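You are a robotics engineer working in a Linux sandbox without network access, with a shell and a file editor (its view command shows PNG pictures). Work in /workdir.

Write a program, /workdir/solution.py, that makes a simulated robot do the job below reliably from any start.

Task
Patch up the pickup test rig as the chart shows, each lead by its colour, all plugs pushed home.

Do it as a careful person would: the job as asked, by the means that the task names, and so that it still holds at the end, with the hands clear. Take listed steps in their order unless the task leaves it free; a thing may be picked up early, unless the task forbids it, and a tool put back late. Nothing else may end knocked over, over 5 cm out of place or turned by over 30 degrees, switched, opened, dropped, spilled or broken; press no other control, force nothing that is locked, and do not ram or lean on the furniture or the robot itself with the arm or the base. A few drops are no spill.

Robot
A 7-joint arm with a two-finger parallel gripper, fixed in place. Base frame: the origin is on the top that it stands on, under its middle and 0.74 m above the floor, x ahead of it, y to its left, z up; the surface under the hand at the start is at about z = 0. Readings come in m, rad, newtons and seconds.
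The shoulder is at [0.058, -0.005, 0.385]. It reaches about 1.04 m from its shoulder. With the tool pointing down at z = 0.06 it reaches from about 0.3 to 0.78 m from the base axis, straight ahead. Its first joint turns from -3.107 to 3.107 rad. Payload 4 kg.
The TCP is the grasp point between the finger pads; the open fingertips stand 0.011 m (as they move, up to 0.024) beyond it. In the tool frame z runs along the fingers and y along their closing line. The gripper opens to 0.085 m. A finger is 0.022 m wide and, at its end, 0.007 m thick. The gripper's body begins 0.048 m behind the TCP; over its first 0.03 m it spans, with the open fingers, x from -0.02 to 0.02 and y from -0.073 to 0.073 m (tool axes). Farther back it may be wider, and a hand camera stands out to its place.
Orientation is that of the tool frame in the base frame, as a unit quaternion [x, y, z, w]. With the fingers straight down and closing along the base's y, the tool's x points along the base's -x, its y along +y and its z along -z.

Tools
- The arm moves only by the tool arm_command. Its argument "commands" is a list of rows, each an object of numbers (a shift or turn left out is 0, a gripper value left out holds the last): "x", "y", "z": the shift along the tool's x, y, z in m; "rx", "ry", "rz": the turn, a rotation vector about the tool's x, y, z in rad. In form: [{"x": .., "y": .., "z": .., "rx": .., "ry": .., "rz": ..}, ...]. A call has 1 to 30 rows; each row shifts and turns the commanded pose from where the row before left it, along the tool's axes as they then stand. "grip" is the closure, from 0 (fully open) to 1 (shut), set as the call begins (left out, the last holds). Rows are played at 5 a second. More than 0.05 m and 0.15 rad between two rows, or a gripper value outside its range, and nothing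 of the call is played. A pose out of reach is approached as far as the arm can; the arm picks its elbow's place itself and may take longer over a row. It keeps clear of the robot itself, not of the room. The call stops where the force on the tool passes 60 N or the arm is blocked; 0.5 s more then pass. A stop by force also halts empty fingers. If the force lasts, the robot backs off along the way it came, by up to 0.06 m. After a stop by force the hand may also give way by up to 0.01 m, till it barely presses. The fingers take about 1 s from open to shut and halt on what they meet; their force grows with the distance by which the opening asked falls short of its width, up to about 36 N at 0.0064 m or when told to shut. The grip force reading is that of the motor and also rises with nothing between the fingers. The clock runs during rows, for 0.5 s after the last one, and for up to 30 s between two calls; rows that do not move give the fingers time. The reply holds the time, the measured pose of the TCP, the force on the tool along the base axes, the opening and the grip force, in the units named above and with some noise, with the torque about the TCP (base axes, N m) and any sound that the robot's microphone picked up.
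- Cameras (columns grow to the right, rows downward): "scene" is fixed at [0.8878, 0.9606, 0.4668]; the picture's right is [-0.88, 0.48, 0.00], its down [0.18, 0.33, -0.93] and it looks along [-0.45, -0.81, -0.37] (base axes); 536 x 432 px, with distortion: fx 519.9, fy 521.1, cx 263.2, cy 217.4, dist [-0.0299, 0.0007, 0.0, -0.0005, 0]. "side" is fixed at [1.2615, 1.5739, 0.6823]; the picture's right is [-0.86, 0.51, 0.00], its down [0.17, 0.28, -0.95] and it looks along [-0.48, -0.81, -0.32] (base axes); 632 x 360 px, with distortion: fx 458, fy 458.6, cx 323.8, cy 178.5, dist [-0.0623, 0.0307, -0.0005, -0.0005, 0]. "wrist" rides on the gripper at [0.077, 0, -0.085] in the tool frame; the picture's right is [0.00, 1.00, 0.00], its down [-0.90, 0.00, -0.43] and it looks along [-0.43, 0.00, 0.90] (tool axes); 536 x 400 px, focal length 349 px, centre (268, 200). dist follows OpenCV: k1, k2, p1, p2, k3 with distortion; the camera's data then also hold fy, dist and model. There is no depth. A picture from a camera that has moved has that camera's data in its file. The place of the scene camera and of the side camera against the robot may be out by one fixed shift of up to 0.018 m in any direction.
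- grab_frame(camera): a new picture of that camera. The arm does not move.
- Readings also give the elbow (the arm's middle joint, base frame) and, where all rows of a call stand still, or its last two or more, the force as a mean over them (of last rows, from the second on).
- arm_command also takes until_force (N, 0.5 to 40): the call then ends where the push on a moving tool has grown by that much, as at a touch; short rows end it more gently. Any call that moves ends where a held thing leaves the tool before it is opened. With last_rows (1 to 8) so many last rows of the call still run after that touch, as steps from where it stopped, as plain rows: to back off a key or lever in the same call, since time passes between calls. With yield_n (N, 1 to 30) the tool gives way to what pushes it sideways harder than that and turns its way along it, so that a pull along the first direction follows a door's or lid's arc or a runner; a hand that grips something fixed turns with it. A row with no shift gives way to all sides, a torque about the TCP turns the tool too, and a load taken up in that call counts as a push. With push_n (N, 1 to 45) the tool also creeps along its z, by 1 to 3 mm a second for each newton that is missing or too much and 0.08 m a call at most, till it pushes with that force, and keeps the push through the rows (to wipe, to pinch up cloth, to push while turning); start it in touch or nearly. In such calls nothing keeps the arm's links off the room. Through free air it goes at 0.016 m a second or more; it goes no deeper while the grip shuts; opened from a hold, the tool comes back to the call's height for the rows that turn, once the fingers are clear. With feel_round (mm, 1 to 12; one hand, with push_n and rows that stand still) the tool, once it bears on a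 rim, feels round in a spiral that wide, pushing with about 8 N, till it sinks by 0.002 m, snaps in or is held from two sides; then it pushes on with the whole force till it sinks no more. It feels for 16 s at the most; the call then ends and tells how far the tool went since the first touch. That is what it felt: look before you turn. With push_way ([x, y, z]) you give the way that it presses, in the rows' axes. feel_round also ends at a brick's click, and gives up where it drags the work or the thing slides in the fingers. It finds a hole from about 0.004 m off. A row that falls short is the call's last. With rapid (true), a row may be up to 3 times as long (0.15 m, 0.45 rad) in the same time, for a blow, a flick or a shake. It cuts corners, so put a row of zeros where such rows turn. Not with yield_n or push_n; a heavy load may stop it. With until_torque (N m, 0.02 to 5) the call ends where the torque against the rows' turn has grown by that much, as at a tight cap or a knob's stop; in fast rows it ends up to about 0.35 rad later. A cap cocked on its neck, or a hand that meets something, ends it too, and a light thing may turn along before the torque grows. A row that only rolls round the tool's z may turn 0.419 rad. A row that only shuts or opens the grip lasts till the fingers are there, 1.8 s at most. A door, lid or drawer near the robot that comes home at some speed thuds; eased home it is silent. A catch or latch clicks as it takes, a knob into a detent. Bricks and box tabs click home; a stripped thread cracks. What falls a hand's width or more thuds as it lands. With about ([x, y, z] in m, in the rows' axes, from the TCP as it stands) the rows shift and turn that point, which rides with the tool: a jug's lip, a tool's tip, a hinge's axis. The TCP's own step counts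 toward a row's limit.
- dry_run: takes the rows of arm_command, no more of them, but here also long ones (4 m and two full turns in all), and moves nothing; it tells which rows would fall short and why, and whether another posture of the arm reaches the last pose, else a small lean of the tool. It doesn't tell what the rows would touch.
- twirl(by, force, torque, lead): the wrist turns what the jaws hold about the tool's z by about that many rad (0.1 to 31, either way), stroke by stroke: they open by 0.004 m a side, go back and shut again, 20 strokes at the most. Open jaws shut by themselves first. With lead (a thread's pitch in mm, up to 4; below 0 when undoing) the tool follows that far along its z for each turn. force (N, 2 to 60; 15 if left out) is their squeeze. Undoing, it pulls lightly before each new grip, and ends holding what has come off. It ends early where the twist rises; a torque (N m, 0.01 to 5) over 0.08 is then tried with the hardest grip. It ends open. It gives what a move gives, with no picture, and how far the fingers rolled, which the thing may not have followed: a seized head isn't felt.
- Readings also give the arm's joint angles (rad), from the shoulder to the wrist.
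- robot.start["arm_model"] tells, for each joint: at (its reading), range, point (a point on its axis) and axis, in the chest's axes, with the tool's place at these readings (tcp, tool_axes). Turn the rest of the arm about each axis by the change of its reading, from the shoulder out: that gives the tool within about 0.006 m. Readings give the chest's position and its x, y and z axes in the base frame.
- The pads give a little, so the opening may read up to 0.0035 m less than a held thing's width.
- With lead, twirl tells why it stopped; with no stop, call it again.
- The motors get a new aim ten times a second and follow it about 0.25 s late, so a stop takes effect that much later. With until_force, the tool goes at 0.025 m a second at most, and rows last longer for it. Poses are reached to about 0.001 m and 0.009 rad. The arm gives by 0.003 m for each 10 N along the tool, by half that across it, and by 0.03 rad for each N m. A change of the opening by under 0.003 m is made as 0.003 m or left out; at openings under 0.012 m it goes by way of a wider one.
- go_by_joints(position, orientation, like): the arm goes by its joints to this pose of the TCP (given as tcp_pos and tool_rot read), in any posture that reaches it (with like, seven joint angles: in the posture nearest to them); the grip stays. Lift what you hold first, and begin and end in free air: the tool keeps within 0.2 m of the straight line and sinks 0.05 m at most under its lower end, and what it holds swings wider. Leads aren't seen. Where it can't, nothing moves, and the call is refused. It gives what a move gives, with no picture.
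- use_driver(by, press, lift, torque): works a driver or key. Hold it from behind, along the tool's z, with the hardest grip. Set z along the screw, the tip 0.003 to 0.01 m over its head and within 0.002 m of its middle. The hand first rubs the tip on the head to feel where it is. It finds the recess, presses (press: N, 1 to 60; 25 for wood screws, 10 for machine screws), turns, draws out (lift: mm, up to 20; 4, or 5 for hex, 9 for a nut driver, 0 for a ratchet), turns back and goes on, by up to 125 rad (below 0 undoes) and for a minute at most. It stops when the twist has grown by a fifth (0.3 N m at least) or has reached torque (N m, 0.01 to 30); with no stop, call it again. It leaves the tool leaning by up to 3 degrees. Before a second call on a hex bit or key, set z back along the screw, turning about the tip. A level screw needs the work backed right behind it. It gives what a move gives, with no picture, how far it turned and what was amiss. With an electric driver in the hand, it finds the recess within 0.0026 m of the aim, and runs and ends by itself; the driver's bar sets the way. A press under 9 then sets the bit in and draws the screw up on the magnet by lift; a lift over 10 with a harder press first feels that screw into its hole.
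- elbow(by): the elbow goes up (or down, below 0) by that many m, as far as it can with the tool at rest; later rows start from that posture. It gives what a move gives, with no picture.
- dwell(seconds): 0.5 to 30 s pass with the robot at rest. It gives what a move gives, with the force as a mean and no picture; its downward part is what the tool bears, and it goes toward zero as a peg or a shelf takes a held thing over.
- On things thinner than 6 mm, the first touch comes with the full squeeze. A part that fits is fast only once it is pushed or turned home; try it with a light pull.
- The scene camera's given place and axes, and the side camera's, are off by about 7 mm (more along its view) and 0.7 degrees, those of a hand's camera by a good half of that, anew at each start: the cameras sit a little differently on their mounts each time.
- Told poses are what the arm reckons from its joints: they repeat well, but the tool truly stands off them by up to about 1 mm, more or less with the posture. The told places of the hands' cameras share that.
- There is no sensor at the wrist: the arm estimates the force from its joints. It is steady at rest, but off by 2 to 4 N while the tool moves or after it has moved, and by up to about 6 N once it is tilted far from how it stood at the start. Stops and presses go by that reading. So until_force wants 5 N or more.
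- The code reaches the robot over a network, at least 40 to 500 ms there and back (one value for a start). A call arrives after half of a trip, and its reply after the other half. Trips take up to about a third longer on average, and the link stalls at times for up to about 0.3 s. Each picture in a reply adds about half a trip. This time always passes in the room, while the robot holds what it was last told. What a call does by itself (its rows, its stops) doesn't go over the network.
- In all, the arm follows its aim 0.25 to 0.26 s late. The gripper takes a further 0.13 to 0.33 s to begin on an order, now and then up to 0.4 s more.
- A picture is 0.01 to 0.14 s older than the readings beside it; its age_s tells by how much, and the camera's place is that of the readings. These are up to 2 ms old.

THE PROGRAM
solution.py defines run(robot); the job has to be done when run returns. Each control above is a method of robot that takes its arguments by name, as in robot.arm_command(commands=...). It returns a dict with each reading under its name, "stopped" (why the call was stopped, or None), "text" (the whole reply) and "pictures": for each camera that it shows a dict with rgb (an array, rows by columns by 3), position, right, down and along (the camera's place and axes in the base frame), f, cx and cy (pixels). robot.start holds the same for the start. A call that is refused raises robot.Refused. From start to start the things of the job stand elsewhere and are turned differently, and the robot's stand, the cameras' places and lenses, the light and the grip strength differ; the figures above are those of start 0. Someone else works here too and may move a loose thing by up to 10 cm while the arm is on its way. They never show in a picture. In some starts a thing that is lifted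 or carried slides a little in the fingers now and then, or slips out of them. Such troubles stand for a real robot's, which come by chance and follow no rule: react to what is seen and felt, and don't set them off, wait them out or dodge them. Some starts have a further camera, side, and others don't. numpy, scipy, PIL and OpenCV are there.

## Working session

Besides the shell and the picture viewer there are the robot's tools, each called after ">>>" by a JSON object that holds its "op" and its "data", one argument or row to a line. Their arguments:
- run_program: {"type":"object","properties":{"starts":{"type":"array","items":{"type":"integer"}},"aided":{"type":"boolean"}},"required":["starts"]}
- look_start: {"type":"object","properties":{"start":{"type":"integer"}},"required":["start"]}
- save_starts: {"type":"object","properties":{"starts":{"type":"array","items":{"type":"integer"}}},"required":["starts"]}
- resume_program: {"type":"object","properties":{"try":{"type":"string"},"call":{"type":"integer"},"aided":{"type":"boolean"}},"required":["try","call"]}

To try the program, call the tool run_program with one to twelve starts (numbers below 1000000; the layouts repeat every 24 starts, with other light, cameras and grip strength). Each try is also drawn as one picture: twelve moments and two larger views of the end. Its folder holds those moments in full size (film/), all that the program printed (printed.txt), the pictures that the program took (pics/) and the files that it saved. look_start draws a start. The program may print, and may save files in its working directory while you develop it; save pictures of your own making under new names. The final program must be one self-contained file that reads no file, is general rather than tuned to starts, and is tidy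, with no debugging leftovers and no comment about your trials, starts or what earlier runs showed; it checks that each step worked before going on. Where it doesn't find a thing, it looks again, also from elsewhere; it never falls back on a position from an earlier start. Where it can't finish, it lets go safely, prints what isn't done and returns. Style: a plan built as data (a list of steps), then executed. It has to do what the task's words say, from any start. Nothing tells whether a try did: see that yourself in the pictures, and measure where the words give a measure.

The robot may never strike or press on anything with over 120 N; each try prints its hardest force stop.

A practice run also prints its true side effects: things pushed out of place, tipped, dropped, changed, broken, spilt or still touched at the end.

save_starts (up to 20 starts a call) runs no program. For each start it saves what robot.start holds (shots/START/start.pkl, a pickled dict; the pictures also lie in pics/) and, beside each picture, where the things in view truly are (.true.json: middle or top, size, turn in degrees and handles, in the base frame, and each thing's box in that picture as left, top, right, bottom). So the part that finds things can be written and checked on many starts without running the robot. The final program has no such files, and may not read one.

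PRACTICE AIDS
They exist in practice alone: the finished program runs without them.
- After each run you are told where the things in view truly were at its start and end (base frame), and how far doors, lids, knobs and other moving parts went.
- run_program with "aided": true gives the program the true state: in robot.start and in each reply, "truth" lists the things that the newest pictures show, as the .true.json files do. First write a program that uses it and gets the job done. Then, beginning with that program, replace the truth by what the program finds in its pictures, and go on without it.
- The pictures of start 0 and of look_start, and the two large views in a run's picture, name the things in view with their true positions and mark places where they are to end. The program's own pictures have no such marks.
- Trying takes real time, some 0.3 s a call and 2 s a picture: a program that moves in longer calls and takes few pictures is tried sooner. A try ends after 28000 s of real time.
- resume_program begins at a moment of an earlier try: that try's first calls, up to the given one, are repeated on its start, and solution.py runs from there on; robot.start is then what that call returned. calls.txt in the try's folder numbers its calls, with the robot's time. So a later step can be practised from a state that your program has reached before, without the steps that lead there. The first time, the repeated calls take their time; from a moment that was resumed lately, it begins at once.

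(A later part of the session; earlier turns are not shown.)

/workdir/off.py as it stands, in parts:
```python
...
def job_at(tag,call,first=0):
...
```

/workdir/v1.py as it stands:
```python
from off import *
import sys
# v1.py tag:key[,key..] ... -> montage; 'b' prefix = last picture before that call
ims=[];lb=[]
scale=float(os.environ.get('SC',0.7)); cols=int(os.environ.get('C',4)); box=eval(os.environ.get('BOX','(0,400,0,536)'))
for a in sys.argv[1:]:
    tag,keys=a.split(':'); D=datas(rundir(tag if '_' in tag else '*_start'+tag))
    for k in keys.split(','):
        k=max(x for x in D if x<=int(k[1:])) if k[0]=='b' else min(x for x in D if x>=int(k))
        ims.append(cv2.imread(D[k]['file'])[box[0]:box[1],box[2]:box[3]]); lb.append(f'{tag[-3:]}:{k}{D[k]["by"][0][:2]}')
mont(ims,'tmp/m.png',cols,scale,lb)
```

```bash
cd /workdir && for s in 25 26 27 28 29 30 31 32 33 34 36; do grep "= calibrate" runs/014_start$s/log.txt | tail -1 | cut -c14-140; done
```

```text
 ['8:0-7', '5:0-5', '12:0-11', '5:6-11'] [-4.9  0.6 -2.   2.8  4.4  5.5] 0.39 [0.3451 0.3853] 0.0012
 ['12:0-11', '5:0-5', '12:0-11', '5:6-11'] [ 3.5 -4.  -0.9 -1.  -4.5 -5.1] 0.39 [ 0.4347 -0.2951] 4.7144
 ['12:0-11', '5:0-5', '12:0-11', '5:6-11'] [-3.1 -3.  -9.7  4.   0.9  4.5] 0.43 [0.4462 0.1688] 5.4962
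 ['11:1-11', '5:0-5', '12:0-11', '5:6-11'] [ 2.4  0.2 -8.2 -3.1  1.  -2.7] 0.43 [0.3465 0.0356] 0.0005
 ['10:2-11', '4:2-5', '10:2-11', '5:6-11'] [-2.1 -1.   1.9  0.5 -4.1 -0.7] 0.21 [ 0.4327 -0.2839] 3.9253
 ['12:0-11', '5:0-5', '11:1-11', '5:6-11'] [-1.7  1.9  1.   6.3 -4.5  0.4] 0.34 [0.3458 0.3856] -0.0018
 ['12:0-11', '3:2-4', '12:0-11', '5:6-11'] [ 1.8  4.2 -5.3 -2.5 -1.3 -7.3] 0.40 [ 0.3454 -0.116 ] 0.0059
 ['12:0-11', '5:0-5', '11:0-10', '5:6-11'] [ 6.9  1.1 -2.3  0.3  8.  -0.7] 0.42 [0.3457 0.3851] -0.0003
 ['12:0-11', '5:0-5', '10:1-10', '5:6-11'] [-1.7 -3.5  3.3 -2.6 -2.   1.8] 0.29 [0.5169 0.0981] 5.5016
 ['12:0-11', '5:0-5', '12:0-11', '5:6-11'] [-2.5  0.6 -6.4 -2.6 -5.3  0.8] 0.31 [0.4353 0.1049] 4.7106
 ['12:0-11', '5:0-5', '12:0-11', '5:6-11'] [ 0.7 -3.8 -0.2  2.6 -0.6 -1. ] 0.25 [0.4345 0.1049] 4.7131
```

```bash
cd /workdir && wc -l src/*.py && cat build.sh sub.py && cat src/p1.py
```

```text
   72 src/dev.py
  257 src/p1.py
  552 src/p2.py
  420 src/p3.py
  509 src/p4.py
   15 src/x1.py
   17 src/x2.py
 1842 total
#!/bin/bash
cd /workdir; cat src/p1.py src/p2.py src/p3.py src/p4.py > solution.py
cp solution.py sol.py
for f in "$@"; do cat src/$f.py >> solution.py; done
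python3 -m py_compile solution.py
def sub(f,a,b):
    f='/workdir/src/'+f+'.py'; s=open(f).read(); assert s.count(a)==1,(f,s.count(a),a); open(f,'w').write(s.replace(a,b))
def cut(f,a,b,new):
    f='/workdir/src/'+f+'.py'; s=open(f).read(); i=s.index(a); j=s.index(b,i) if b else len(s); open(f,'w').write(s[:i]+new+s[j:])
"""Patch up the pickup test rig as its chart shows.

The hand camera finds the rig, its sockets, the chart and the leads. A lead is lifted by one
plug, its free end is laid on a clear part of the table, and both plugs are then pushed home.

Rig axes: a runs along the face from the first socket to the last, d out of the face, z up.
Plug axes: x runs from the cord to the pin and begins at the pin's tip, z is up.
A hand pose is (x, y, z, yaw, lean x, lean y); the camera looks the way of the yaw.
"""
import contextlib
import itertools

import cv2
import numpy as np
from scipy import ndimage
from scipy.optimize import least_squares
from scipy.spatial.transform import Rotation

# The robot.
SHOULDER = np.array([0.06, 0.0, 0.385])
POLE = np.array([-0.055, 0.155])
WRIST_BACK = 0.3095
WRIST_RANGE = (0.258, 0.715)
TWIST_RANGE = (-2 * np.pi - 0.3, 0.3)
FINGER_TIP = 0.024
FULL_OPENING = 0.0865
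CAMERA_AT = np.array([0.0769, 0.0, -0.0852])
CAMERA_AXES = np.array([[0, 1, 0], [-0.9027, 0, -0.4303], [-0.4303, 0, 0.9027]]).T
DOWN = np.diag([-1.0, 1.0, -1.0])
UP = np.array([0.0, 0.0, 1.0])

# The rig and its leads.
RIG_HALF, RIG_DEPTH, RIG_HEIGHT = 0.22, 0.107, 0.086
SOCKET_Z = 0.042
SOCKET_A = (np.arange(12) - 5.5) * 0.036
PIN, BODY_END, PLUG_END, BODY_RADIUS = 0.014, 0.041, 0.05, 0.0055
CORD, CORD_RADIUS = 0.29, 0.002

# The handling.
OPENINGS, RELEASE = (0.026, 0.018), 0.02
HOVER, STAND_OFF, TRAVEL = 0.06, 0.008, 0.11
REGRASP, HOME, TRIES = 1.4, 0.0025, 4
HANG, STRETCHED, TOUCH_DOWN, LAID = 0.4, 0.335, 0.33, 0.28


class Trouble(Exception):
    """A step did not work out."""


# ---------------------------------------------------------------- geometry

def grid(*axes):
    return np.stack(np.meshgrid(*axes, indexing="ij"), -1).reshape(-1, len(axes))


def wrap(angle):
    return (angle + np.pi) % (2 * np.pi) - np.pi


def unit(vector):
    return vector / np.linalg.norm(vector, axis=-1, keepdims=True)


def heading(yaw):
    return np.array([np.cos(yaw), np.sin(yaw), 0.0])


def bearing(vector):
    return np.arctan2(vector[..., 1], vector[..., 0])


def turn(x=0.0, y=0.0, z=0.0):
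    return Rotation.from_rotvec([x, y, z]).as_matrix()


def axes_of(poses):
    """Tool axes (as columns) of one pose or of many."""
    poses = np.asarray(poses, float)
    zero = np.zeros(poses.shape[:-1])
    lean = Rotation.from_rotvec(np.stack([poses[..., 4], poses[..., 5], zero], -1))
    yaw = Rotation.from_rotvec(np.stack([zero, zero, poses[..., 3]], -1))
    return (lean * yaw).as_matrix() @ DOWN


def hand_axes(yaw, tilt=0.0, roll=0.0):
    """Tool axes over a level plug: tilted towards its pin, and rolled about it."""
    return turn(z=yaw) @ turn(x=roll) @ turn(y=-tilt) @ DOWN


def pose_of(position, axes, near=0.0):
    """The pose with these tool axes; of its yaws the one next to near."""
    swing = np.cross(-UP, axes[:, 2])
    size = np.linalg.norm(swing)
    lean = swing * np.arctan2(size, -axes[2, 2]) / max(size, 1e-12)
    yaw = bearing(-(turn(*-lean) @ axes[:, 0]))
    return np.r_[position, near + wrap(yaw - near), lean[:2]]


def shifted(pose, by):
    return pose + np.concatenate([by, np.zeros_like(by)], -1)


def drawn_back(pose, distance):
    """The pose moved back along the fingers."""
    return shifted(pose, -distance * axes_of(pose)[:, 2])


def wrist_of(poses):
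    """The wrist's middle as seen from the shoulder."""
    poses = np.asarray(poses)
    return poses[..., :3] - WRIST_BACK * axes_of(poses)[..., 2] - SHOULDER


def reach_margin(poses):
    wrist = wrist_of(poses)
    far = np.linalg.norm(wrist, axis=-1)
    aside = np.hypot(wrist[..., 0], wrist[..., 1])
    return np.minimum(np.minimum(far - WRIST_RANGE[0], WRIST_RANGE[1] - far), aside - 0.13)


def twist_of(poses):
    """The yaw against the way the arm points, which the last joint has to supply."""
    return np.asarray(poses)[..., 3] - bearing(wrist_of(poses))


def windings(pose):
    """The pose with each of the full turns that the last joint allows."""
    turned = [pose + [0, 0, 0, 2 * np.pi * n, 0, 0] for n in range(-3, 4)]
    return [p for p in turned if TWIST_RANGE[0] <= twist_of(p) <= TWIST_RANGE[1]]


def within_reach(poses):
    """The poses, leaned towards or away from the shoulder as far as their reach needs it."""
    poses = np.array(poses, float)
    for _ in range(12):
        short = np.clip(-reach_margin(poses), 0, 0.03)
        if not np.any(short > 2e-4):
            break
        wrist = wrist_of(poses)
        way = bearing(wrist) + np.pi * (np.linalg.norm(wrist, axis=-1) > 0.6)
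        poses[..., 4] -= np.sin(way) * short / WRIST_BACK
        poses[..., 5] += np.cos(way) * short / WRIST_BACK
    return poses


def within_twist(poses):
    """The poses, turned as little as the last joint's range needs it."""
    poses = np.array(poses, float)
    poses[..., 3] += np.clip(twist_of(poses), *TWIST_RANGE) - twist_of(poses)
    return poses


def outline(*sections):
    """Points on a solid that is given by its sections (z, x from, x to, y from, y to)."""
    points = []
    for first, second in zip(sections, sections[1:]):
        count = 2 + int(abs(first[0] - second[0]) / (0.008 if second[0] > -0.09 else 0.03))
        for z, x0, x1, y0, y1 in np.linspace(first, second, count):
            points.append(grid([x0, (x0 + x1) / 2, x1], [y0, (y0 + y1) / 2, y1], [z]))
    return np.vstack(points)


def finger_points(opening):
    """Points on the finger at the tool's +y and on its links."""
    h = opening / 2
    tip = FINGER_TIP - 0.013 * max(0.0, (opening - 0.02) / 0.065) ** 2
    return outline((tip, -0.011, 0.011, h, h + 0.007),
                   (tip - 0.024, -0.011, 0.011, h, h + 0.013),
                   (tip - 0.038, -0.0135, 0.0135, h, h + 0.019),
                   (tip - 0.054, -0.014, 0.014, h, h + 0.033),
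                   (-0.048, -0.02, 0.02, 0.0, max(0.056, h + 0.033)),
                   (-0.066, -0.02, 0.02, 0.0, max(0.068, h + 0.031)),
                   (-0.08, -0.02, 0.02, 0.0, max(0.066, h + 0.031)))


HAND_BODY = np.vstack([
    outline((-0.078, -0.03, 0.03, -0.04, 0.04), (-0.15, -0.038, 0.038, -0.038, 0.038),
            (-0.31, -0.04, 0.04, -0.04, 0.04)),
    outline((-0.074, 0.054, 0.1, -0.022, 0.022), (-0.12, 0.06, 0.11, -0.022, 0.022)),
    outline((-0.15, 0.04, 0.078, -0.046, 0.046), (-0.19, 0.04, 0.078, -0.046, 0.046))])


def hand_points(opening):
    finger = finger_points(opening)
    return np.vstack([finger, finger * [1, -1, 1], HAND_BODY])


def box_distance(points, low, high):
    out = np.maximum(np.asarray(low) - points, points - np.asarray(high))
    return np.linalg.norm(np.maximum(out, 0), axis=-1) + np.minimum(out.max(-1), 0)


def stand_distance(points):
    """Distance from the robot's own plate, column and pole."""
    plate = box_distance(points, [-0.09, -0.145, -1], [0.122, 0.212, 0.108])
    column = np.hypot(points[..., 0] - SHOULDER[0], points[..., 1]) - 0.06
    column = np.maximum(column, points[..., 2] - 0.45)
    pole = np.linalg.norm(points[..., :2] - POLE, axis=-1) - 0.05
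    return np.minimum(plate, np.minimum(column, pole))


def rig_axes(yaw):
    """Rows: the rig's a, d and z. The yaw is the way that a plug is pushed in."""
    c, s, zero = np.cos(yaw), np.sin(yaw), np.zeros_like(yaw)
    rows = ([s, -c, zero], [-c, -s, zero], [zero, zero, zero + 1])
    return np.stack([np.stack(row, -1) for row in rows], -2)


class Rig:
    """Where the rig stands, which sockets are filled, and what the hand must keep clear of."""

    def __init__(self, x, y, yaw):
        self.filled = {}
        self.place(x, y, yaw)

    def place(self, x, y, yaw):
        self.origin, self.yaw, self.axes = np.array([x, y, 0.0]), yaw, rig_axes(yaw)

    def world(self, points):
        return np.asarray(points, float) @ self.axes + self.origin

    def local(self, points):
        return (np.asarray(points, float) - self.origin) @ self.axes.T

    def socket(self, index, out=0.0):
        return self.world([SOCKET_A[index], out, SOCKET_Z])

    def solid_distance(self, points):
        """Distance from the rig's case and from what stands on it."""
        local = self.local(points)
        case = box_distance(local, [-RIG_HALF, -RIG_DEPTH, -1], [RIG_HALF, 0, RIG_HEIGHT])
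        pickups = box_distance(local, [-0.216, -0.092, 0], [0.09, -0.014, 0.104])
        switch = box_distance(local, [0.12, -0.075, 0], [0.165, -0.03, 0.13])
        return np.minimum(case, np.minimum(pickups, switch))

    def distance(self, points, but=None):
        """Distance from all that stands above the table, but the plug in one socket."""
        local = self.local(points)
        near = np.minimum(self.solid_distance(points), stand_distance(points) - 0.004)
        ledge = box_distance(local, [-0.27, -1, -1], [0.27, -0.125, 0.1])
        sheet = local @ [0, 0.92, 0.39] + 0.08
        sheet = np.maximum(sheet, np.maximum(np.abs(local[..., 0]) - 0.29, local[..., 2] - 0.37))
        back = np.minimum(box_distance(local, [-1, -1, -1], [1, -0.17, 0.3]), 0.68 - local[..., 0])
        near = np.min([near, ledge, sheet, back], 0)
        for index in self.filled:
            if index != but:
                off = local - [SOCKET_A[index], 0, SOCKET_Z]
                off[..., 1] = np.maximum(off[..., 1] - (PLUG_END - PIN), 0)
                near = np.minimum(near, np.linalg.norm(off, axis=-1) - BODY_RADIUS)
        return near

    def clearance(self, poses, opening, but=None):
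        """The hand's least distance from anything, for each pose; the tips may near the table."""
        poses, points = np.atleast_2d(poses), hand_points(opening)
        world = points @ axes_of(poses).transpose(0, 2, 1) + poses[:, None, :3]
        table = world[..., 2] + np.where(points[:, 2] > 0, 0.02, -0.004)
        return np.minimum(self.distance(world, but), table).min(1)
```

```bash
cd /workdir && cat src/p2.py
```

```text
# ---------------------------------------------------------------- pictures

# Colours as (log red/green, log green/blue), counted from the colour of the table's wood.
HUES = {"white": (-0.18, -0.31), "red": (0.83, -0.21), "yellow": (0.0, 0.72),
        "blue": (-0.58, -0.89), "green": (-0.73, 0.15), "purple": (0.32, -1.04)}


def ramp(value, low, high):
    return np.clip((value - low) / (high - low), 0, 1)


def tones_of(rgb):
    """Log brightness and the two log colour ratios."""
    c = np.log(rgb.astype(np.float32) + 12)
    return np.stack([c.mean(-1), c[..., 0] - c[..., 1], c[..., 1] - c[..., 2]], -1)


def wood_tone(tones):
    """The table's tone among these, or None if too little of it is there."""
    light, red, yellow = tones.T
    tones = tones[(red < 1.2 * yellow) & (red > 0.25 * yellow) & (red + yellow > 0.3)
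                  & (light > 4.0)]
    if len(tones) < 60:
        return None
    warmth = tones[:, 1] + tones[:, 2]
    return np.median(tones[warmth > 0.75 * np.percentile(warmth, 90)], 0)


class Picture:
    """One picture. mount is the camera's error (shift and turn in its own axes)."""

    def __init__(self, data, mount=None, wood=None):
        self.rgb = np.asarray(data["rgb"])
        self.size = np.array(self.rgb.shape[1::-1])
        self.focal = np.array([data["f"], data.get("fy", data["f"])])
        self.centre = np.array([data["cx"], data["cy"]]) - 0.5
        self.dist = np.asarray(data.get("dist", np.zeros(5)), float)
        self.told = (np.asarray(data["position"], float),
                     np.array([data["right"], data["down"], data["along"]], float).T)
        self.set_mount(np.zeros(6) if mount is None else mount)
        self.hidden = np.zeros(self.rgb.shape[:2], np.uint8)
        tones = tones_of(self.rgb)
        table = grid(np.arange(-0.2, 0.9, 0.01), np.arange(-0.7, 0.8, 0.01), [0.0])
        radius = np.hypot(table[:, 0], table[:, 1])
        table = table[(radius > 0.2) & (radius < (0.65 if wood is None else 0.95))]
        own = wood_tone(self.sample(tones, table[self.shows(table)]))
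        self.wood = next(w for w in (own, wood, np.array([5.0, 0.22, 0.38])) if w is not None)
        self.tones = (tones - self.wood).astype(np.float32)
        self.maps = {}

    def set_mount(self, mount):
        self.position = self.told[0] + self.told[1] @ mount[:3]
        self.axes = self.told[1] @ turn(*mount[3:])

    def tool(self):
        """The tool's position and axes when a hand camera's picture was taken."""
        axes = self.told[1] @ CAMERA_AXES.T
        return self.told[0] - axes @ CAMERA_AT, axes

    def project(self, points):
        seen = (points - self.position) @ self.axes
        flat = seen[..., :2] / np.maximum(seen[..., 2:], 1e-4)
        r2 = np.minimum((flat ** 2).sum(-1, keepdims=True), 1.5)
        return flat * (1 + r2 * (self.dist[0] + r2 * self.dist[1])) * self.focal + self.centre

    def onto(self, pixels, point, normal):
        """Where the rays through a hand camera's pixels meet a plane."""
        rays = np.c_[(np.atleast_2d(pixels) - self.centre) / self.focal, np.ones(np.size(pixels) // 2)]
        rays = rays @ self.axes.T
        return self.position + rays * ((point - self.position) @ normal / (rays @ normal))[:, None]

    def sample(self, image, points):
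        """The image's values where these points appear."""
        pixels = np.clip(self.project(points), -1, self.size).astype(np.float32).reshape(-1, 2)
        count = len(pixels)
        pixels = np.pad(pixels, ((0, 1024 - count % 1024), (0, 0))).reshape(-1, 1024, 2)
        values = cv2.remap(image, pixels, None, cv2.INTER_LINEAR, borderMode=cv2.BORDER_REPLICATE)
        return values.reshape(-1, *image.shape[2:])[:count].reshape(
            points.shape[:-1] + image.shape[2:])

    def shows(self, points):
        pixels = self.project(points)
        inside = ((pixels >= 1) & (pixels <= self.size - 2)).all(-1)
        return inside & (self.sample(self.hidden, points) == 0)

    def cover(self, points, margin=3):
        """The part of the picture that a convex solid with these points covers."""
        mask = np.zeros_like(self.hidden)
        points = points[(points - self.position) @ self.axes[:, 2] > 0.015]
        if len(points) > 2:
            hull = cv2.convexHull(np.clip(self.project(points), -9000, 9000).astype(np.int32))
            cv2.fillConvexPoly(mask, hull, 255)
        return cv2.dilate(mask, np.ones((2 * margin + 1,) * 2, np.uint8))

    def hide_fingers(self, opening):
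        position, axes = self.tool()
        finger = finger_points(opening)
        for side, (low, high) in itertools.product((1, -1), ((-0.02, 0.03), (-0.07, -0.012))):
            part = finger[(finger[:, 2] > low) & (finger[:, 2] < high)] * [1, side, 1]
            if high < 0:
                part[:, 1] = side * np.maximum(np.abs(part[:, 1]), opening / 2 * 0.6)
            self.hidden |= self.cover(part @ axes.T + position, margin=10)

    def colour(self, name):
        """How much each pixel looks like a lead's colour, "black" or "slate", from 0 to 1."""
        if name not in self.maps:
            light, hue = self.tones[..., 0], self.tones[..., 1:]
            if name == "slate":
                share = ramp(-hue.sum(-1), 0.22, 0.42) * ramp(-light, 0.0, 0.2) * ramp(light, -1.4, -1.0)
            elif name == "black":
                vivid = np.max([self.colour(c) for c in HUES if c != "white"], 0)
                share = ramp(-light, 0.35, 0.85) * (1 - vivid)
            else:
                size = np.hypot(*HUES[name])
                way = np.array(HUES[name]) / size
                along, across = hue @ way, np.abs(hue @ [-way[1], way[0]])
                if name == "white":
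                    share = ramp(along, 0.14, 0.27) * ramp(-across, -0.15, -0.08)
                    share *= ramp(light, -0.4, -0.1) * ramp(-along, -0.65, -0.5)
                else:
                    share = ramp(along, 0.18 + 0.12 * size, 0.18 + 0.4 * size)
                    share *= ramp(0.45 * along - across, -0.05, 0.05)
            self.maps[name] = share.astype(np.float32)
        return self.maps[name]


# ---------------------------------------------------------------- the rig

def rig_looks():
    """Points on and round the rig, the way they face, and a weight: above 0 where the rig's
    slate colour should be, below 0 where it should not."""
    span, top, up = np.linspace, [RIG_HEIGHT], (0, 0, 1)
    parts = [(grid(span(-0.215, 0.215, 14), [-0.004], top), up, 1),
             (grid(span(-0.11, 0.215, 10), [-0.102], top), up, 1),
             (grid([0.19, 0.216], span(-0.09, -0.02, 4), top), up, 1),
             (grid([-0.11, -0.037, 0.037, 0.108], [-0.035, -0.06], top), up, 1),
             (grid([-0.148], span(-0.08, -0.035, 4), [0.1]), up, 1),
             (grid([-0.0736, 0.0, 0.0736], [-0.05], [0.09, 0.097]), up, -2),
             (grid([0.138, 0.15], [-0.045], top), up, -2),
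             (grid([-0.21, -0.19], span(-0.08, -0.035, 3), [0.1]), up, -1.5),
             (grid(span(-0.21, 0.21, 12), [0], [0.02, 0.075]), (0, 1, 0), -0.5),
             (grid(span(-0.21, 0.21, 12), [0.005], top), (0, 1, 2), -1),
             (grid(span(-0.1, 0.21, 8), [-0.113], top), (0, 1, 2), -1),
             (grid([-0.227], span(-0.1, -0.01, 4), top), (1, 0, 0.5), -1.5),
             (grid([0.227], span(-0.1, -0.01, 4), top), (-1, 0, 0.5), -1.5),
             (grid([-0.22], [-0.02, -0.09], [0.02, 0.06]), (-1, 0, 0), 1),
             (grid([0.22], [-0.02, -0.09], [0.02, 0.06]), (1, 0, 0), 1),
             (grid([-0.25], span(-0.1, 0, 4), [0]), (-1, 0, 0), -1),
             (grid([0.25], span(-0.1, 0, 4), [0]), (1, 0, 0), -1)]
    return np.array([(*point, *way, weight) for points, way, weight in parts for point in points])


def rig_match(picture, places):
    """How well the picture agrees with the rig standing at each place (x, y, yaw), up to 1."""
    looks, axes = rig_looks(), rig_axes(places[:, 2])
    points = looks[:, :3] @ axes + (places * [1, 1, 0])[:, None]
    sight = unit(picture.position - points)
    counted = looks[:, 6] * ((sight * (looks[:, 3:6] @ axes)).sum(-1) > 0.1) * picture.shows(points)
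    slate = picture.sample(picture.colour("slate"), points)
    dark, light = np.maximum(counted, 0), np.maximum(-counted, 0)
    return ((slate * dark).sum(1) / (dark.sum(1) + 8)
            - ((slate * light).sum(1) + 4) / (light.sum(1) + 8))


def climb(score, starts, steps):
    """Improve each start on ever finer grids; returns the places and their scores."""
    places = np.atleast_2d(starts)
    offsets = grid(*[np.arange(-2, 3)] * places.shape[1])
    offsets = offsets[np.argsort(np.abs(offsets).sum(1), kind="stable")]
    for step in steps:
        tried = places[:, None] + offsets * step
        scores = score(tried.reshape(-1, places.shape[1])).reshape(len(places), -1)
        places = tried[np.arange(len(places)), scores.argmax(1)]
    return places, scores.max(1)


def find_rig(pictures):
    """The rig's place (x, y, yaw) that agrees best with the pictures, and how well it does."""
    def score(places):
        parts = np.array_split(places, 1 + len(places) // 3000)
        return np.concatenate([sum(np.maximum(rig_match(picture, part), 0) for picture in pictures)
                               for part in parts])

    tops = grid(np.arange(-0.3, 0.85, 0.02), np.arange(-0.7, 0.85, 0.02), [RIG_HEIGHT])
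    radius = np.hypot(tops[:, 0], tops[:, 1])
    tops = tops[(radius > 0.22) & (radius < 0.85)]
    slate = sum(picture.shows(tops) * picture.sample(cv2.blur(picture.colour("slate"), (7, 7)), tops)
                for picture in pictures)
    places = np.array([[*(top - heading(yaw) * RIG_DEPTH / 2)[:2], yaw]
                       for top in tops[np.argsort(-slate)[:600]] for yaw in np.arange(48) * np.pi / 24])
    steps = [np.array([s, s, 4 * s]) for s in (0.008, 0.004, 0.002, 0.001)]
    places, scores = climb(score, places[np.argsort(-score(places))[:30]], steps)
    return places[scores.argmax()], scores.max()


def spot_contrast(picture, rig_axes_, points):
    """How much darker than a ring round it each point of the rig's face is."""
    angles = np.arange(8) * np.pi / 4
    ring = 0.0045 * np.c_[np.cos(angles), np.zeros(8), np.sin(angles)] @ rig_axes_
    light = np.ascontiguousarray(picture.tones[..., 0])
    around = np.sort(picture.sample(light, points[..., None, :] + ring), -1)
    return around[..., 1] - picture.sample(light, points)


def find_hole(picture, rig, index, reach):
    """A socket's middle on the rig's face, looked for within reach of where it should be."""
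    span = np.arange(-reach, reach + 1e-6, 0.0005)
    points = rig.socket(index) + grid(span, [0], span) @ rig.axes
    contrast = spot_contrast(picture, rig.axes, points)
    middle, light = points[contrast.argmax()], np.ascontiguousarray(picture.tones[..., 0])
    if contrast.max() < 0.22:
        return None
    patch = grid(np.linspace(-1, 1, 21), [0], np.linspace(-1, 1, 21))
    patch = 0.004 * patch[np.linalg.norm(patch, axis=1) <= 1] @ rig.axes
    for _ in range(3):
        values = picture.sample(light, middle + patch)
        weight = np.maximum(0.6 * np.percentile(values, 80) + 0.4 * values.min() - values, 0)
        middle = middle + weight @ patch / (weight.sum() + 1e-9)
    return middle


def fit_socket_row(picture, place):
    """The place (x, y, yaw) near this one at which the rig's sockets show best as dark spots,
    and how many of them do."""
    span = np.arange(-9, 10)
    changes = grid(span * 0.001, span * 0.001, span * 0.005)
    places = place + np.c_[changes[:, :2] @ rig_axes(place[2])[:2, :2], changes[:, 2]]
    holes = grid(SOCKET_A, [0], [SOCKET_Z]) @ rig_axes(places[:, 2]) + (places * [1, 1, 0])[:, None]
    contrast = spot_contrast(picture, rig_axes(place[2]), holes) * picture.shows(holes)
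    best = np.clip(contrast, -0.1, 0.3).sum(1).argmax()
    return places[best], (contrast[best] > 0.08).sum()


def sight_holes(picture, rig, reach):
    """The pixel of each empty socket that the picture shows."""
    found = {}
    for index in range(len(SOCKET_A)):
        around = rig.socket(index) + grid([-0.008, 0.008], [0], [-0.008, 0.008]) @ rig.axes
        if index not in rig.filled and picture.shows(around).all():
            middle = find_hole(picture, rig, index, reach)
            if middle is not None:
                found[index] = picture.project(middle)
    return found


def calibrate(sightings, rig):
    """Fit the rig's place and the camera's mount to sightings [(picture, {socket: pixel})]."""
    def misfit(values):
        rig.place(*values[6:9])
        sway = values[9:].reshape(-1, 3)
        errors = [values[:3] / 0.003, values[3:6] / 0.006, sway.ravel() / 0.0005]
        for (picture, pixels), shift in zip(sightings, sway):
            picture.set_mount(values[:6])
            holes = np.array([rig.socket(index) for index in pixels]) + shift
            errors.append((picture.project(holes) - list(pixels.values())).ravel() / 0.25)
        return np.concatenate(errors)

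    first = np.r_[np.zeros(6), rig.origin[:2], rig.yaw, np.zeros(3 * len(sightings))]
    values = least_squares(misfit, first, x_scale=0.001).x
    values = least_squares(misfit, values, x_scale=0.001, loss="soft_l1", f_scale=2).x
    return values[:6], np.sqrt(np.mean(misfit(values) ** 2))


# ---------------------------------------------------------------- the chart

def read_chart(picture, rig):
    """Which two sockets each colour joins, from the chart's row of dots; None if unclear."""
    rise = np.array([0, -0.42, 0.91])
    cells = grid(np.arange(0.36, -0.04, -0.001), np.arange(-0.33, 0.33, 0.001))
    local = np.array([0, -0.17, 0.07]) + cells[:, :1] * rise + cells[:, 1:] * [1, 0, 0]
    points = rig.world(local).reshape(400, -1, 3)
    seen, dots = picture.shows(points), []
    for colour in HUES:
        if colour != "white":
            share = picture.sample(picture.colour(colour), points) * seen
            fill = cv2.GaussianBlur(share, (0, 0), 4.5)
            for _ in range(2):
                row, column = np.unravel_index(fill[:230].argmax(), fill[:230].shape)
                if fill[row, column] < 0.45:
                    return None
                dots.append((column, row, colour))
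                cv2.circle(fill, (int(column), int(row)), 25, 0, -1)
    columns, rows, colours = zip(*sorted(dots))
    line = np.polyfit(columns, rows, 1)
    gaps = np.diff(columns)
    slots = np.r_[0, np.cumsum(np.round(gaps / np.median(gaps)))].astype(int)
    spacing = np.polyfit(slots, columns, 2)
    if (np.abs(np.polyval(line, columns) - rows).max() > 5 or slots[-1] >= len(SOCKET_A)
            or np.abs(np.polyval(spacing, slots) - columns).max() > 4 or len(set(slots)) < 10):
        return None

    # The white dots are outlines. They fill the gaps, and as many slots at the ends as are left.
    light = picture.sample(np.ascontiguousarray(picture.tones[..., 0]), points)
    circle = np.exp(1j * np.arange(16) * np.pi / 8)

    def outlined(slot):
        column = np.polyval(spacing, slot)
        middles = grid(np.arange(-4, 5), np.arange(-4, 5)) @ [1, 1j]
        middles = middles + column + 1j * np.polyval(line, column)
        radii = np.median(gaps) * np.array([0.08, 0.18, 0.3])
        spots = middles[:, None, None] + radii[:, None] * circle
        inner, edge, outer = ndimage.map_coordinates(
            light, [spots.imag, spots.real], order=1, mode="nearest").transpose(1, 0, 2)
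        return np.percentile(np.minimum(inner, outer) - edge, 35, axis=1).max()

    fits = [min(outlined(k - first) for k in range(len(SOCKET_A)) if k - first not in slots)
            for first in range(len(SOCKET_A) - slots[-1])]
    first = int(np.argmax(fits))
    if fits[first] < 0.02 + 1.5 * max([0.0] + sorted(fits)[:-1]):
        return None
    named = dict(zip(slots + first, colours))
    return {colour: [k for k in range(len(SOCKET_A)) if named.get(k, "white") == colour]
            for colour in HUES}


# ---------------------------------------------------------------- the leads

def plug_looks():
    """Points (x, y, height of the surface) on a plug's body, beside it, ahead, on its boot."""
    body = grid(-np.linspace(PIN + 0.0013, BODY_END - 0.0022, 9), np.linspace(-0.0042, 0.0042, 5))
    body = np.c_[body, np.sqrt(BODY_RADIUS ** 2 - body[:, 1] ** 2)]
    beside = grid(-np.linspace(PIN + 0.002, BODY_END - 0.002, 6), [-0.007, 0.007], [0.0])
    ahead = grid([-PIN + 0.0015, -PIN + 0.004], [-0.0035, 0.0035], [0.0043])
    boot = grid(-np.linspace(BODY_END + 0.0015, PLUG_END - 0.001, 4), [-0.0015, 0.0015], [0.003])
    return body, beside, ahead, boot


def plug_shares(picture, colour, tips, ways):
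    """For plugs with these tips and ways: the colour on, beside and ahead of the body, and
    the black of the boot. Each is a share from 0 to 1."""
    sight = picture.position - (tips - 0.028 * ways)
    ahead = (sight * ways).sum(-1, keepdims=True)
    front = sight - ahead * ways
    front /= np.linalg.norm(front, axis=-1, keepdims=True)
    shares = []
    for part, (points, name) in enumerate(zip(plug_looks(), (colour, colour, colour, "black"))):
        up = np.where(ahead > 0, -front, front) if part == 2 else front
        axes = np.stack([ways, np.cross(front, ways), up], 1)
        shares.append(picture.sample(picture.colour(name), points @ axes + tips[:, None]).mean(1))
    return np.array(shares)


def plug_score(shares):
    return np.array([1.0, -0.35, -0.3, 0.6]) @ shares


class Plug:
    """A plug: its colour, its pin's tip, and the way that it points. A piece of cord that is
    to be gripped counts as a thin plug."""

    def __init__(self, colour, tip, way, radius=BODY_RADIUS):
        self.colour, self.tip, self.way, self.radius = colour, tip, way, radius
        self.middle = tip - way * (PIN + BODY_END) / 2


def fit_lying_plugs(picture, colour, middles):
    """The plugs of this colour that lie on the table near these middles."""
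    def lines(places):
        ways = np.c_[np.cos(places[:, 2]), np.sin(places[:, 2]), np.zeros(len(places))]
        return places * [1, 1, 0] + UP * BODY_RADIUS + ways * (PIN + BODY_END) / 2, ways

    def score(places):
        return plug_score(plug_shares(picture, colour, *lines(places)))

    starts = []
    for middle in middles:
        tried = np.array([[*(middle + heading(yaw) * slide)[:2], yaw]
                          for yaw in np.arange(32) * np.pi / 16 for slide in (-0.007, 0, 0.007)])
        starts.append(tried[score(tried).argmax()])
    steps = [np.array([s, s, 40 * s]) for s in (0.002, 0.001, 0.0004)]
    places, scores = climb(score, starts, steps)
    tips, ways = lines(places)
    body, beside, _, boot = plug_shares(picture, colour, tips, ways)
    plugs = []
    for k in np.argsort(-scores):
        plug = Plug(colour, tips[k], ways[k])
        whole = picture.shows(tips[k] - np.outer([PIN, 0.03, PLUG_END], ways[k])).all()
        if whole and body[k] > 0.6 and boot[k] > 0.3 and beside[k] < 0.65 and scores[k] > 0.8:
            if all(np.linalg.norm(plug.middle - other.middle) > 0.0095 for other in plugs):
                plugs.append(plug)
    return plugs


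def body_ends(picture, colour, tip, way):
    """For a plug that should have this tip and way: by how much the front and the rear end of
    its body appear shifted along it, and how sharp they are."""
    hue = (0.5 if colour == "white" else 0.15, *HUES[colour])
    tint = np.ascontiguousarray(picture.tones @ unit(np.array(hue, np.float32)))
    side = unit(np.cross(picture.position - tip, way))
    axes = np.array([way, side, np.cross(way, side)])
    shifts = np.arange(-0.009, 0.009, 0.0001)
    rim = np.array([-0.0035, -0.0028, 0.0028, 0.0035])
    front = np.c_[np.full(4, 0.0005 - PIN), rim, np.sqrt(BODY_RADIUS ** 2 - rim ** 2)]
    rear = grid([-BODY_END - 0.0002], [-0.001, 0.0, 0.001], [0.0042])
    found = []
    for edge, inward in ((front, -1), (rear, 1)):
        points = tip + edge @ axes + shifts[:, None, None] * way
        step = sum(picture.sample(tint, points + inward * gap * way).mean(1)
                   - picture.sample(tint, points - inward * gap * way).mean(1)
                   for gap in (0.0003, 0.0007, 0.0012)) / 3
        found.append((shifts[step.argmax()], step.max()))
    return np.array(found).T


def seat_of(picture, rig, socket, colour):
    """By how much a plug of this colour stands out of the socket; None if it isn't there."""
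    skews, outs = grid(np.arange(-0.3, 0.31, 0.02), np.arange(0, 0.0125, 0.001)).T
    ways = np.c_[np.cos(rig.yaw + skews), np.sin(rig.yaw + skews), 0 * skews]
    tips = rig.socket(socket) + ways * (PIN - outs)[:, None]
    shares = plug_shares(picture, colour, tips, ways)
    best = (shares[0] - 0.35 * shares[1] + 0.6 * shares[3]).argmax()
    if shares[0, best] < 0.4 or shares[3, best] < 0.25:
        return None
    (_, shift), _ = body_ends(picture, colour, tips[best], ways[best])
    return outs[best] - shift


def side_offset(picture, tip, way):
    """How far to its left a held plug appears, from the mirror line of its boot."""
    side = unit(np.cross(picture.position - tip, way))
    light = np.ascontiguousarray(picture.tones[..., 0])
    shifts = np.arange(-0.002, 0.00201, 0.00005)
    half = grid(-np.linspace(BODY_END - 0.008, BODY_END + 0.006, 15), np.linspace(0.001, 0.011, 26))
    middles = tip + half[:, :1] * way + shifts[:, None, None] * side
    left, right = (picture.sample(light, middles + sign * half[:, 1:] * side) for sign in (1, -1))
    likeness = [np.corrcoef(np.diff(a), np.diff(b))[0, 1] for a, b in zip(left, right)]
    return shifts[np.argmax(likeness)] * side


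class Table:
    """What was last seen on the table round the rig, in cells along the rig's a and d."""

    CELL = 0.0015
    UNSEEN, BARE, OTHER = 0, 1, 2
    CODES = {colour: 3 + k for k, colour in enumerate(HUES)}

    def __init__(self, rig):
        self.rig, self.plugs = rig, []
        a, d = np.arange(-0.63, 0.63, self.CELL), np.arange(-0.26, 0.47, self.CELL)
        self.corner = np.array([a[0], d[0]])
        self.points = rig.world(grid(a, d, [0.003])).reshape(len(a), len(d), 3)
        self.free = rig.distance(self.points) > -0.002
        self.cells = np.zeros((len(a), len(d)), np.uint8)
        self.outdate()

    def outdate(self):
        """Nothing counts as just seen any more."""
        self.latest, self.fresh = [], np.zeros(self.cells.shape, bool)

    def at(self, points, layer=None):
        index = np.rint((self.rig.local(points)[..., :2] - self.corner) / self.CELL).astype(int)
        index = np.clip(index, 0, np.array(self.cells.shape) - 1)
        return (self.cells if layer is None else layer)[index[..., 0], index[..., 1]]

    def hide_solids(self, picture):
        span = np.linspace
        case = grid(span(-RIG_HALF, RIG_HALF, 12), [-RIG_DEPTH, 0], [0, RIG_HEIGHT])
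        pickups = grid([-0.216, -0.12], [-0.092, -0.014], [0.104])
        chart = grid(span(-0.27, 0.27, 12), [-0.14, -0.33], [0, 0.1])
        plate = grid(span(-0.09, 0.12, 6), span(-0.14, 0.21, 8), [0.06, 0.108])
        column = grid([0.01, 0.11], [-0.05, 0.05], span(0.1, 0.45, 12))
        for solid in (*map(self.rig.world, (case, pickups, chart)), plate, column):
            picture.hidden |= picture.cover(solid, margin=1)

    def update(self, picture):
        """Take in a hand camera's picture. latest are the plugs in it, fresh the cells."""
        self.hide_solids(picture)
        sight = picture.position - self.points
        seen = self.free & picture.shows(self.points)
        seen &= np.linalg.norm(sight, axis=-1) < min(0.62, 2.2 * picture.position[2])
        tones = picture.sample(cv2.GaussianBlur(picture.tones, (0, 0), 0.8), self.points)
        woody = (np.abs(tones[..., 1]) < 0.14) & (np.abs(tones[..., 2]) < 0.24)
        cells = np.where(woody & (tones[..., 0] > -0.95), self.BARE, self.OTHER)
        found = []
        for colour, code in self.CODES.items():
            share = picture.sample(picture.colour(colour), self.points) * seen
            cells[share > 0.4] = code
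            thick = cv2.GaussianBlur(share, (0, 0), 0.004 / self.CELL)
            peaks = np.argwhere((thick > 0.56) & (thick == ndimage.maximum_filter(thick, 7)))
            peaks = peaks[np.argsort(-thick[tuple(peaks.T)])[:40]]
            if len(peaks):
                found += fit_lying_plugs(picture, colour, self.points[tuple(peaks.T)])
        self.cells[seen] = cells[seen]
        found = [plug for plug in found if not self.is_plugged(plug, picture)]
        self.latest, self.fresh = found, ndimage.binary_erosion(seen | ~self.free, iterations=8)
        self.plugs = found + [
            old for old in self.plugs if not self.at(old.middle, self.fresh) and not any(
                new.colour == old.colour and np.linalg.norm(new.middle - old.middle) < 0.02
                for new in found)]

    def is_plugged(self, plug, picture):
        """Is this only the image of a plug that sits in a socket?"""
        pixel = picture.project(plug.middle)
        size = picture.focal[0] / np.linalg.norm(plug.middle - picture.position)
        return any(np.linalg.norm(picture.project(self.rig.socket(index, 0.0135)) - pixel)
                   < 0.012 * size for index, colour in self.rig.filled.items()
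                   if colour == plug.colour)

    def of_colour(self, colour):
        return [plug for plug in self.plugs if plug.colour == colour]

    def cord_pieces(self, colour):
        """The straight pieces of a lead's cord."""
        points, pieces = self.points[self.cells == self.CODES[colour]], []
        for middle in points[::10]:
            near = points[np.linalg.norm(points - middle, axis=1) < 0.018]
            if len(near) > 25:
                spread, ways = np.linalg.eigh(np.cov(near.T))
                if spread[1] < 0.0022 ** 2 and spread[2] > 0.009 ** 2:
                    tip = near.mean(0) + ways[:, 2] * (PIN + BODY_END) / 2
                    pieces.append(Plug(colour, tip, ways[:, 2], CORD_RADIUS))
        return pieces

    def forget(self, colour):
        """The lead has been moved."""
        self.plugs = [plug for plug in self.plugs if plug.colour != colour]
        own = ndimage.binary_dilation(self.cells == self.CODES[colour], iterations=6)
        self.cells[own & np.isin(self.cells, (self.OTHER, self.CODES[colour]))] = self.BARE

    def lies_over(self, upper, lower):
        """The share of their crossings at which one lead lies over the other."""
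        def near(colour):
            labels, _ = ndimage.label(self.cells == self.CODES[colour], np.ones((3, 3)))
            long = (np.bincount(labels.ravel())[labels] > 45) & (labels > 0)
            return ndimage.binary_dilation(long, iterations=3)

        labels, crossings = ndimage.label(near(upper) & near(lower))
        count = 0
        for middle in ndimage.center_of_mass(labels > 0, labels, range(1, crossings + 1)):
            a, d = np.rint(middle).astype(int)
            core = self.cells[a - 1:a + 2, d - 1:d + 2]
            count += (core == self.CODES[upper]).sum() > (core == self.CODES[lower]).sum()
        return count / max(crossings, 1)

    def spots(self, middle=None, radius=0.0):
        """Points spread over the open table, or over its part round a middle."""
        spots = self.rig.world(grid(np.arange(-0.56, 0.57, 0.02), np.arange(-0.12, 0.41, 0.02), [0]))
        spots = spots[self.rig.distance(spots + 0.005 * UP) > 0.01]
        if middle is None:
            return spots
        return spots[np.linalg.norm((spots - middle)[:, :2], axis=1) < radius]

    def room(self):
        """For each cell, how far it is to anything but bare table."""
        taken = ndimage.binary_opening(self.cells == self.OTHER, iterations=2)
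        taken |= (self.cells > self.OTHER) | (self.cells == self.UNSEEN) | ~self.free
        for socket in self.rig.filled:
            taken |= np.linalg.norm(self.points - self.rig.socket(socket, 0.08), axis=-1) < 0.08
        taken[[0, -1]] = taken[:, [0, -1]] = True
        return ndimage.distance_transform_edt(~taken) * self.CELL
```

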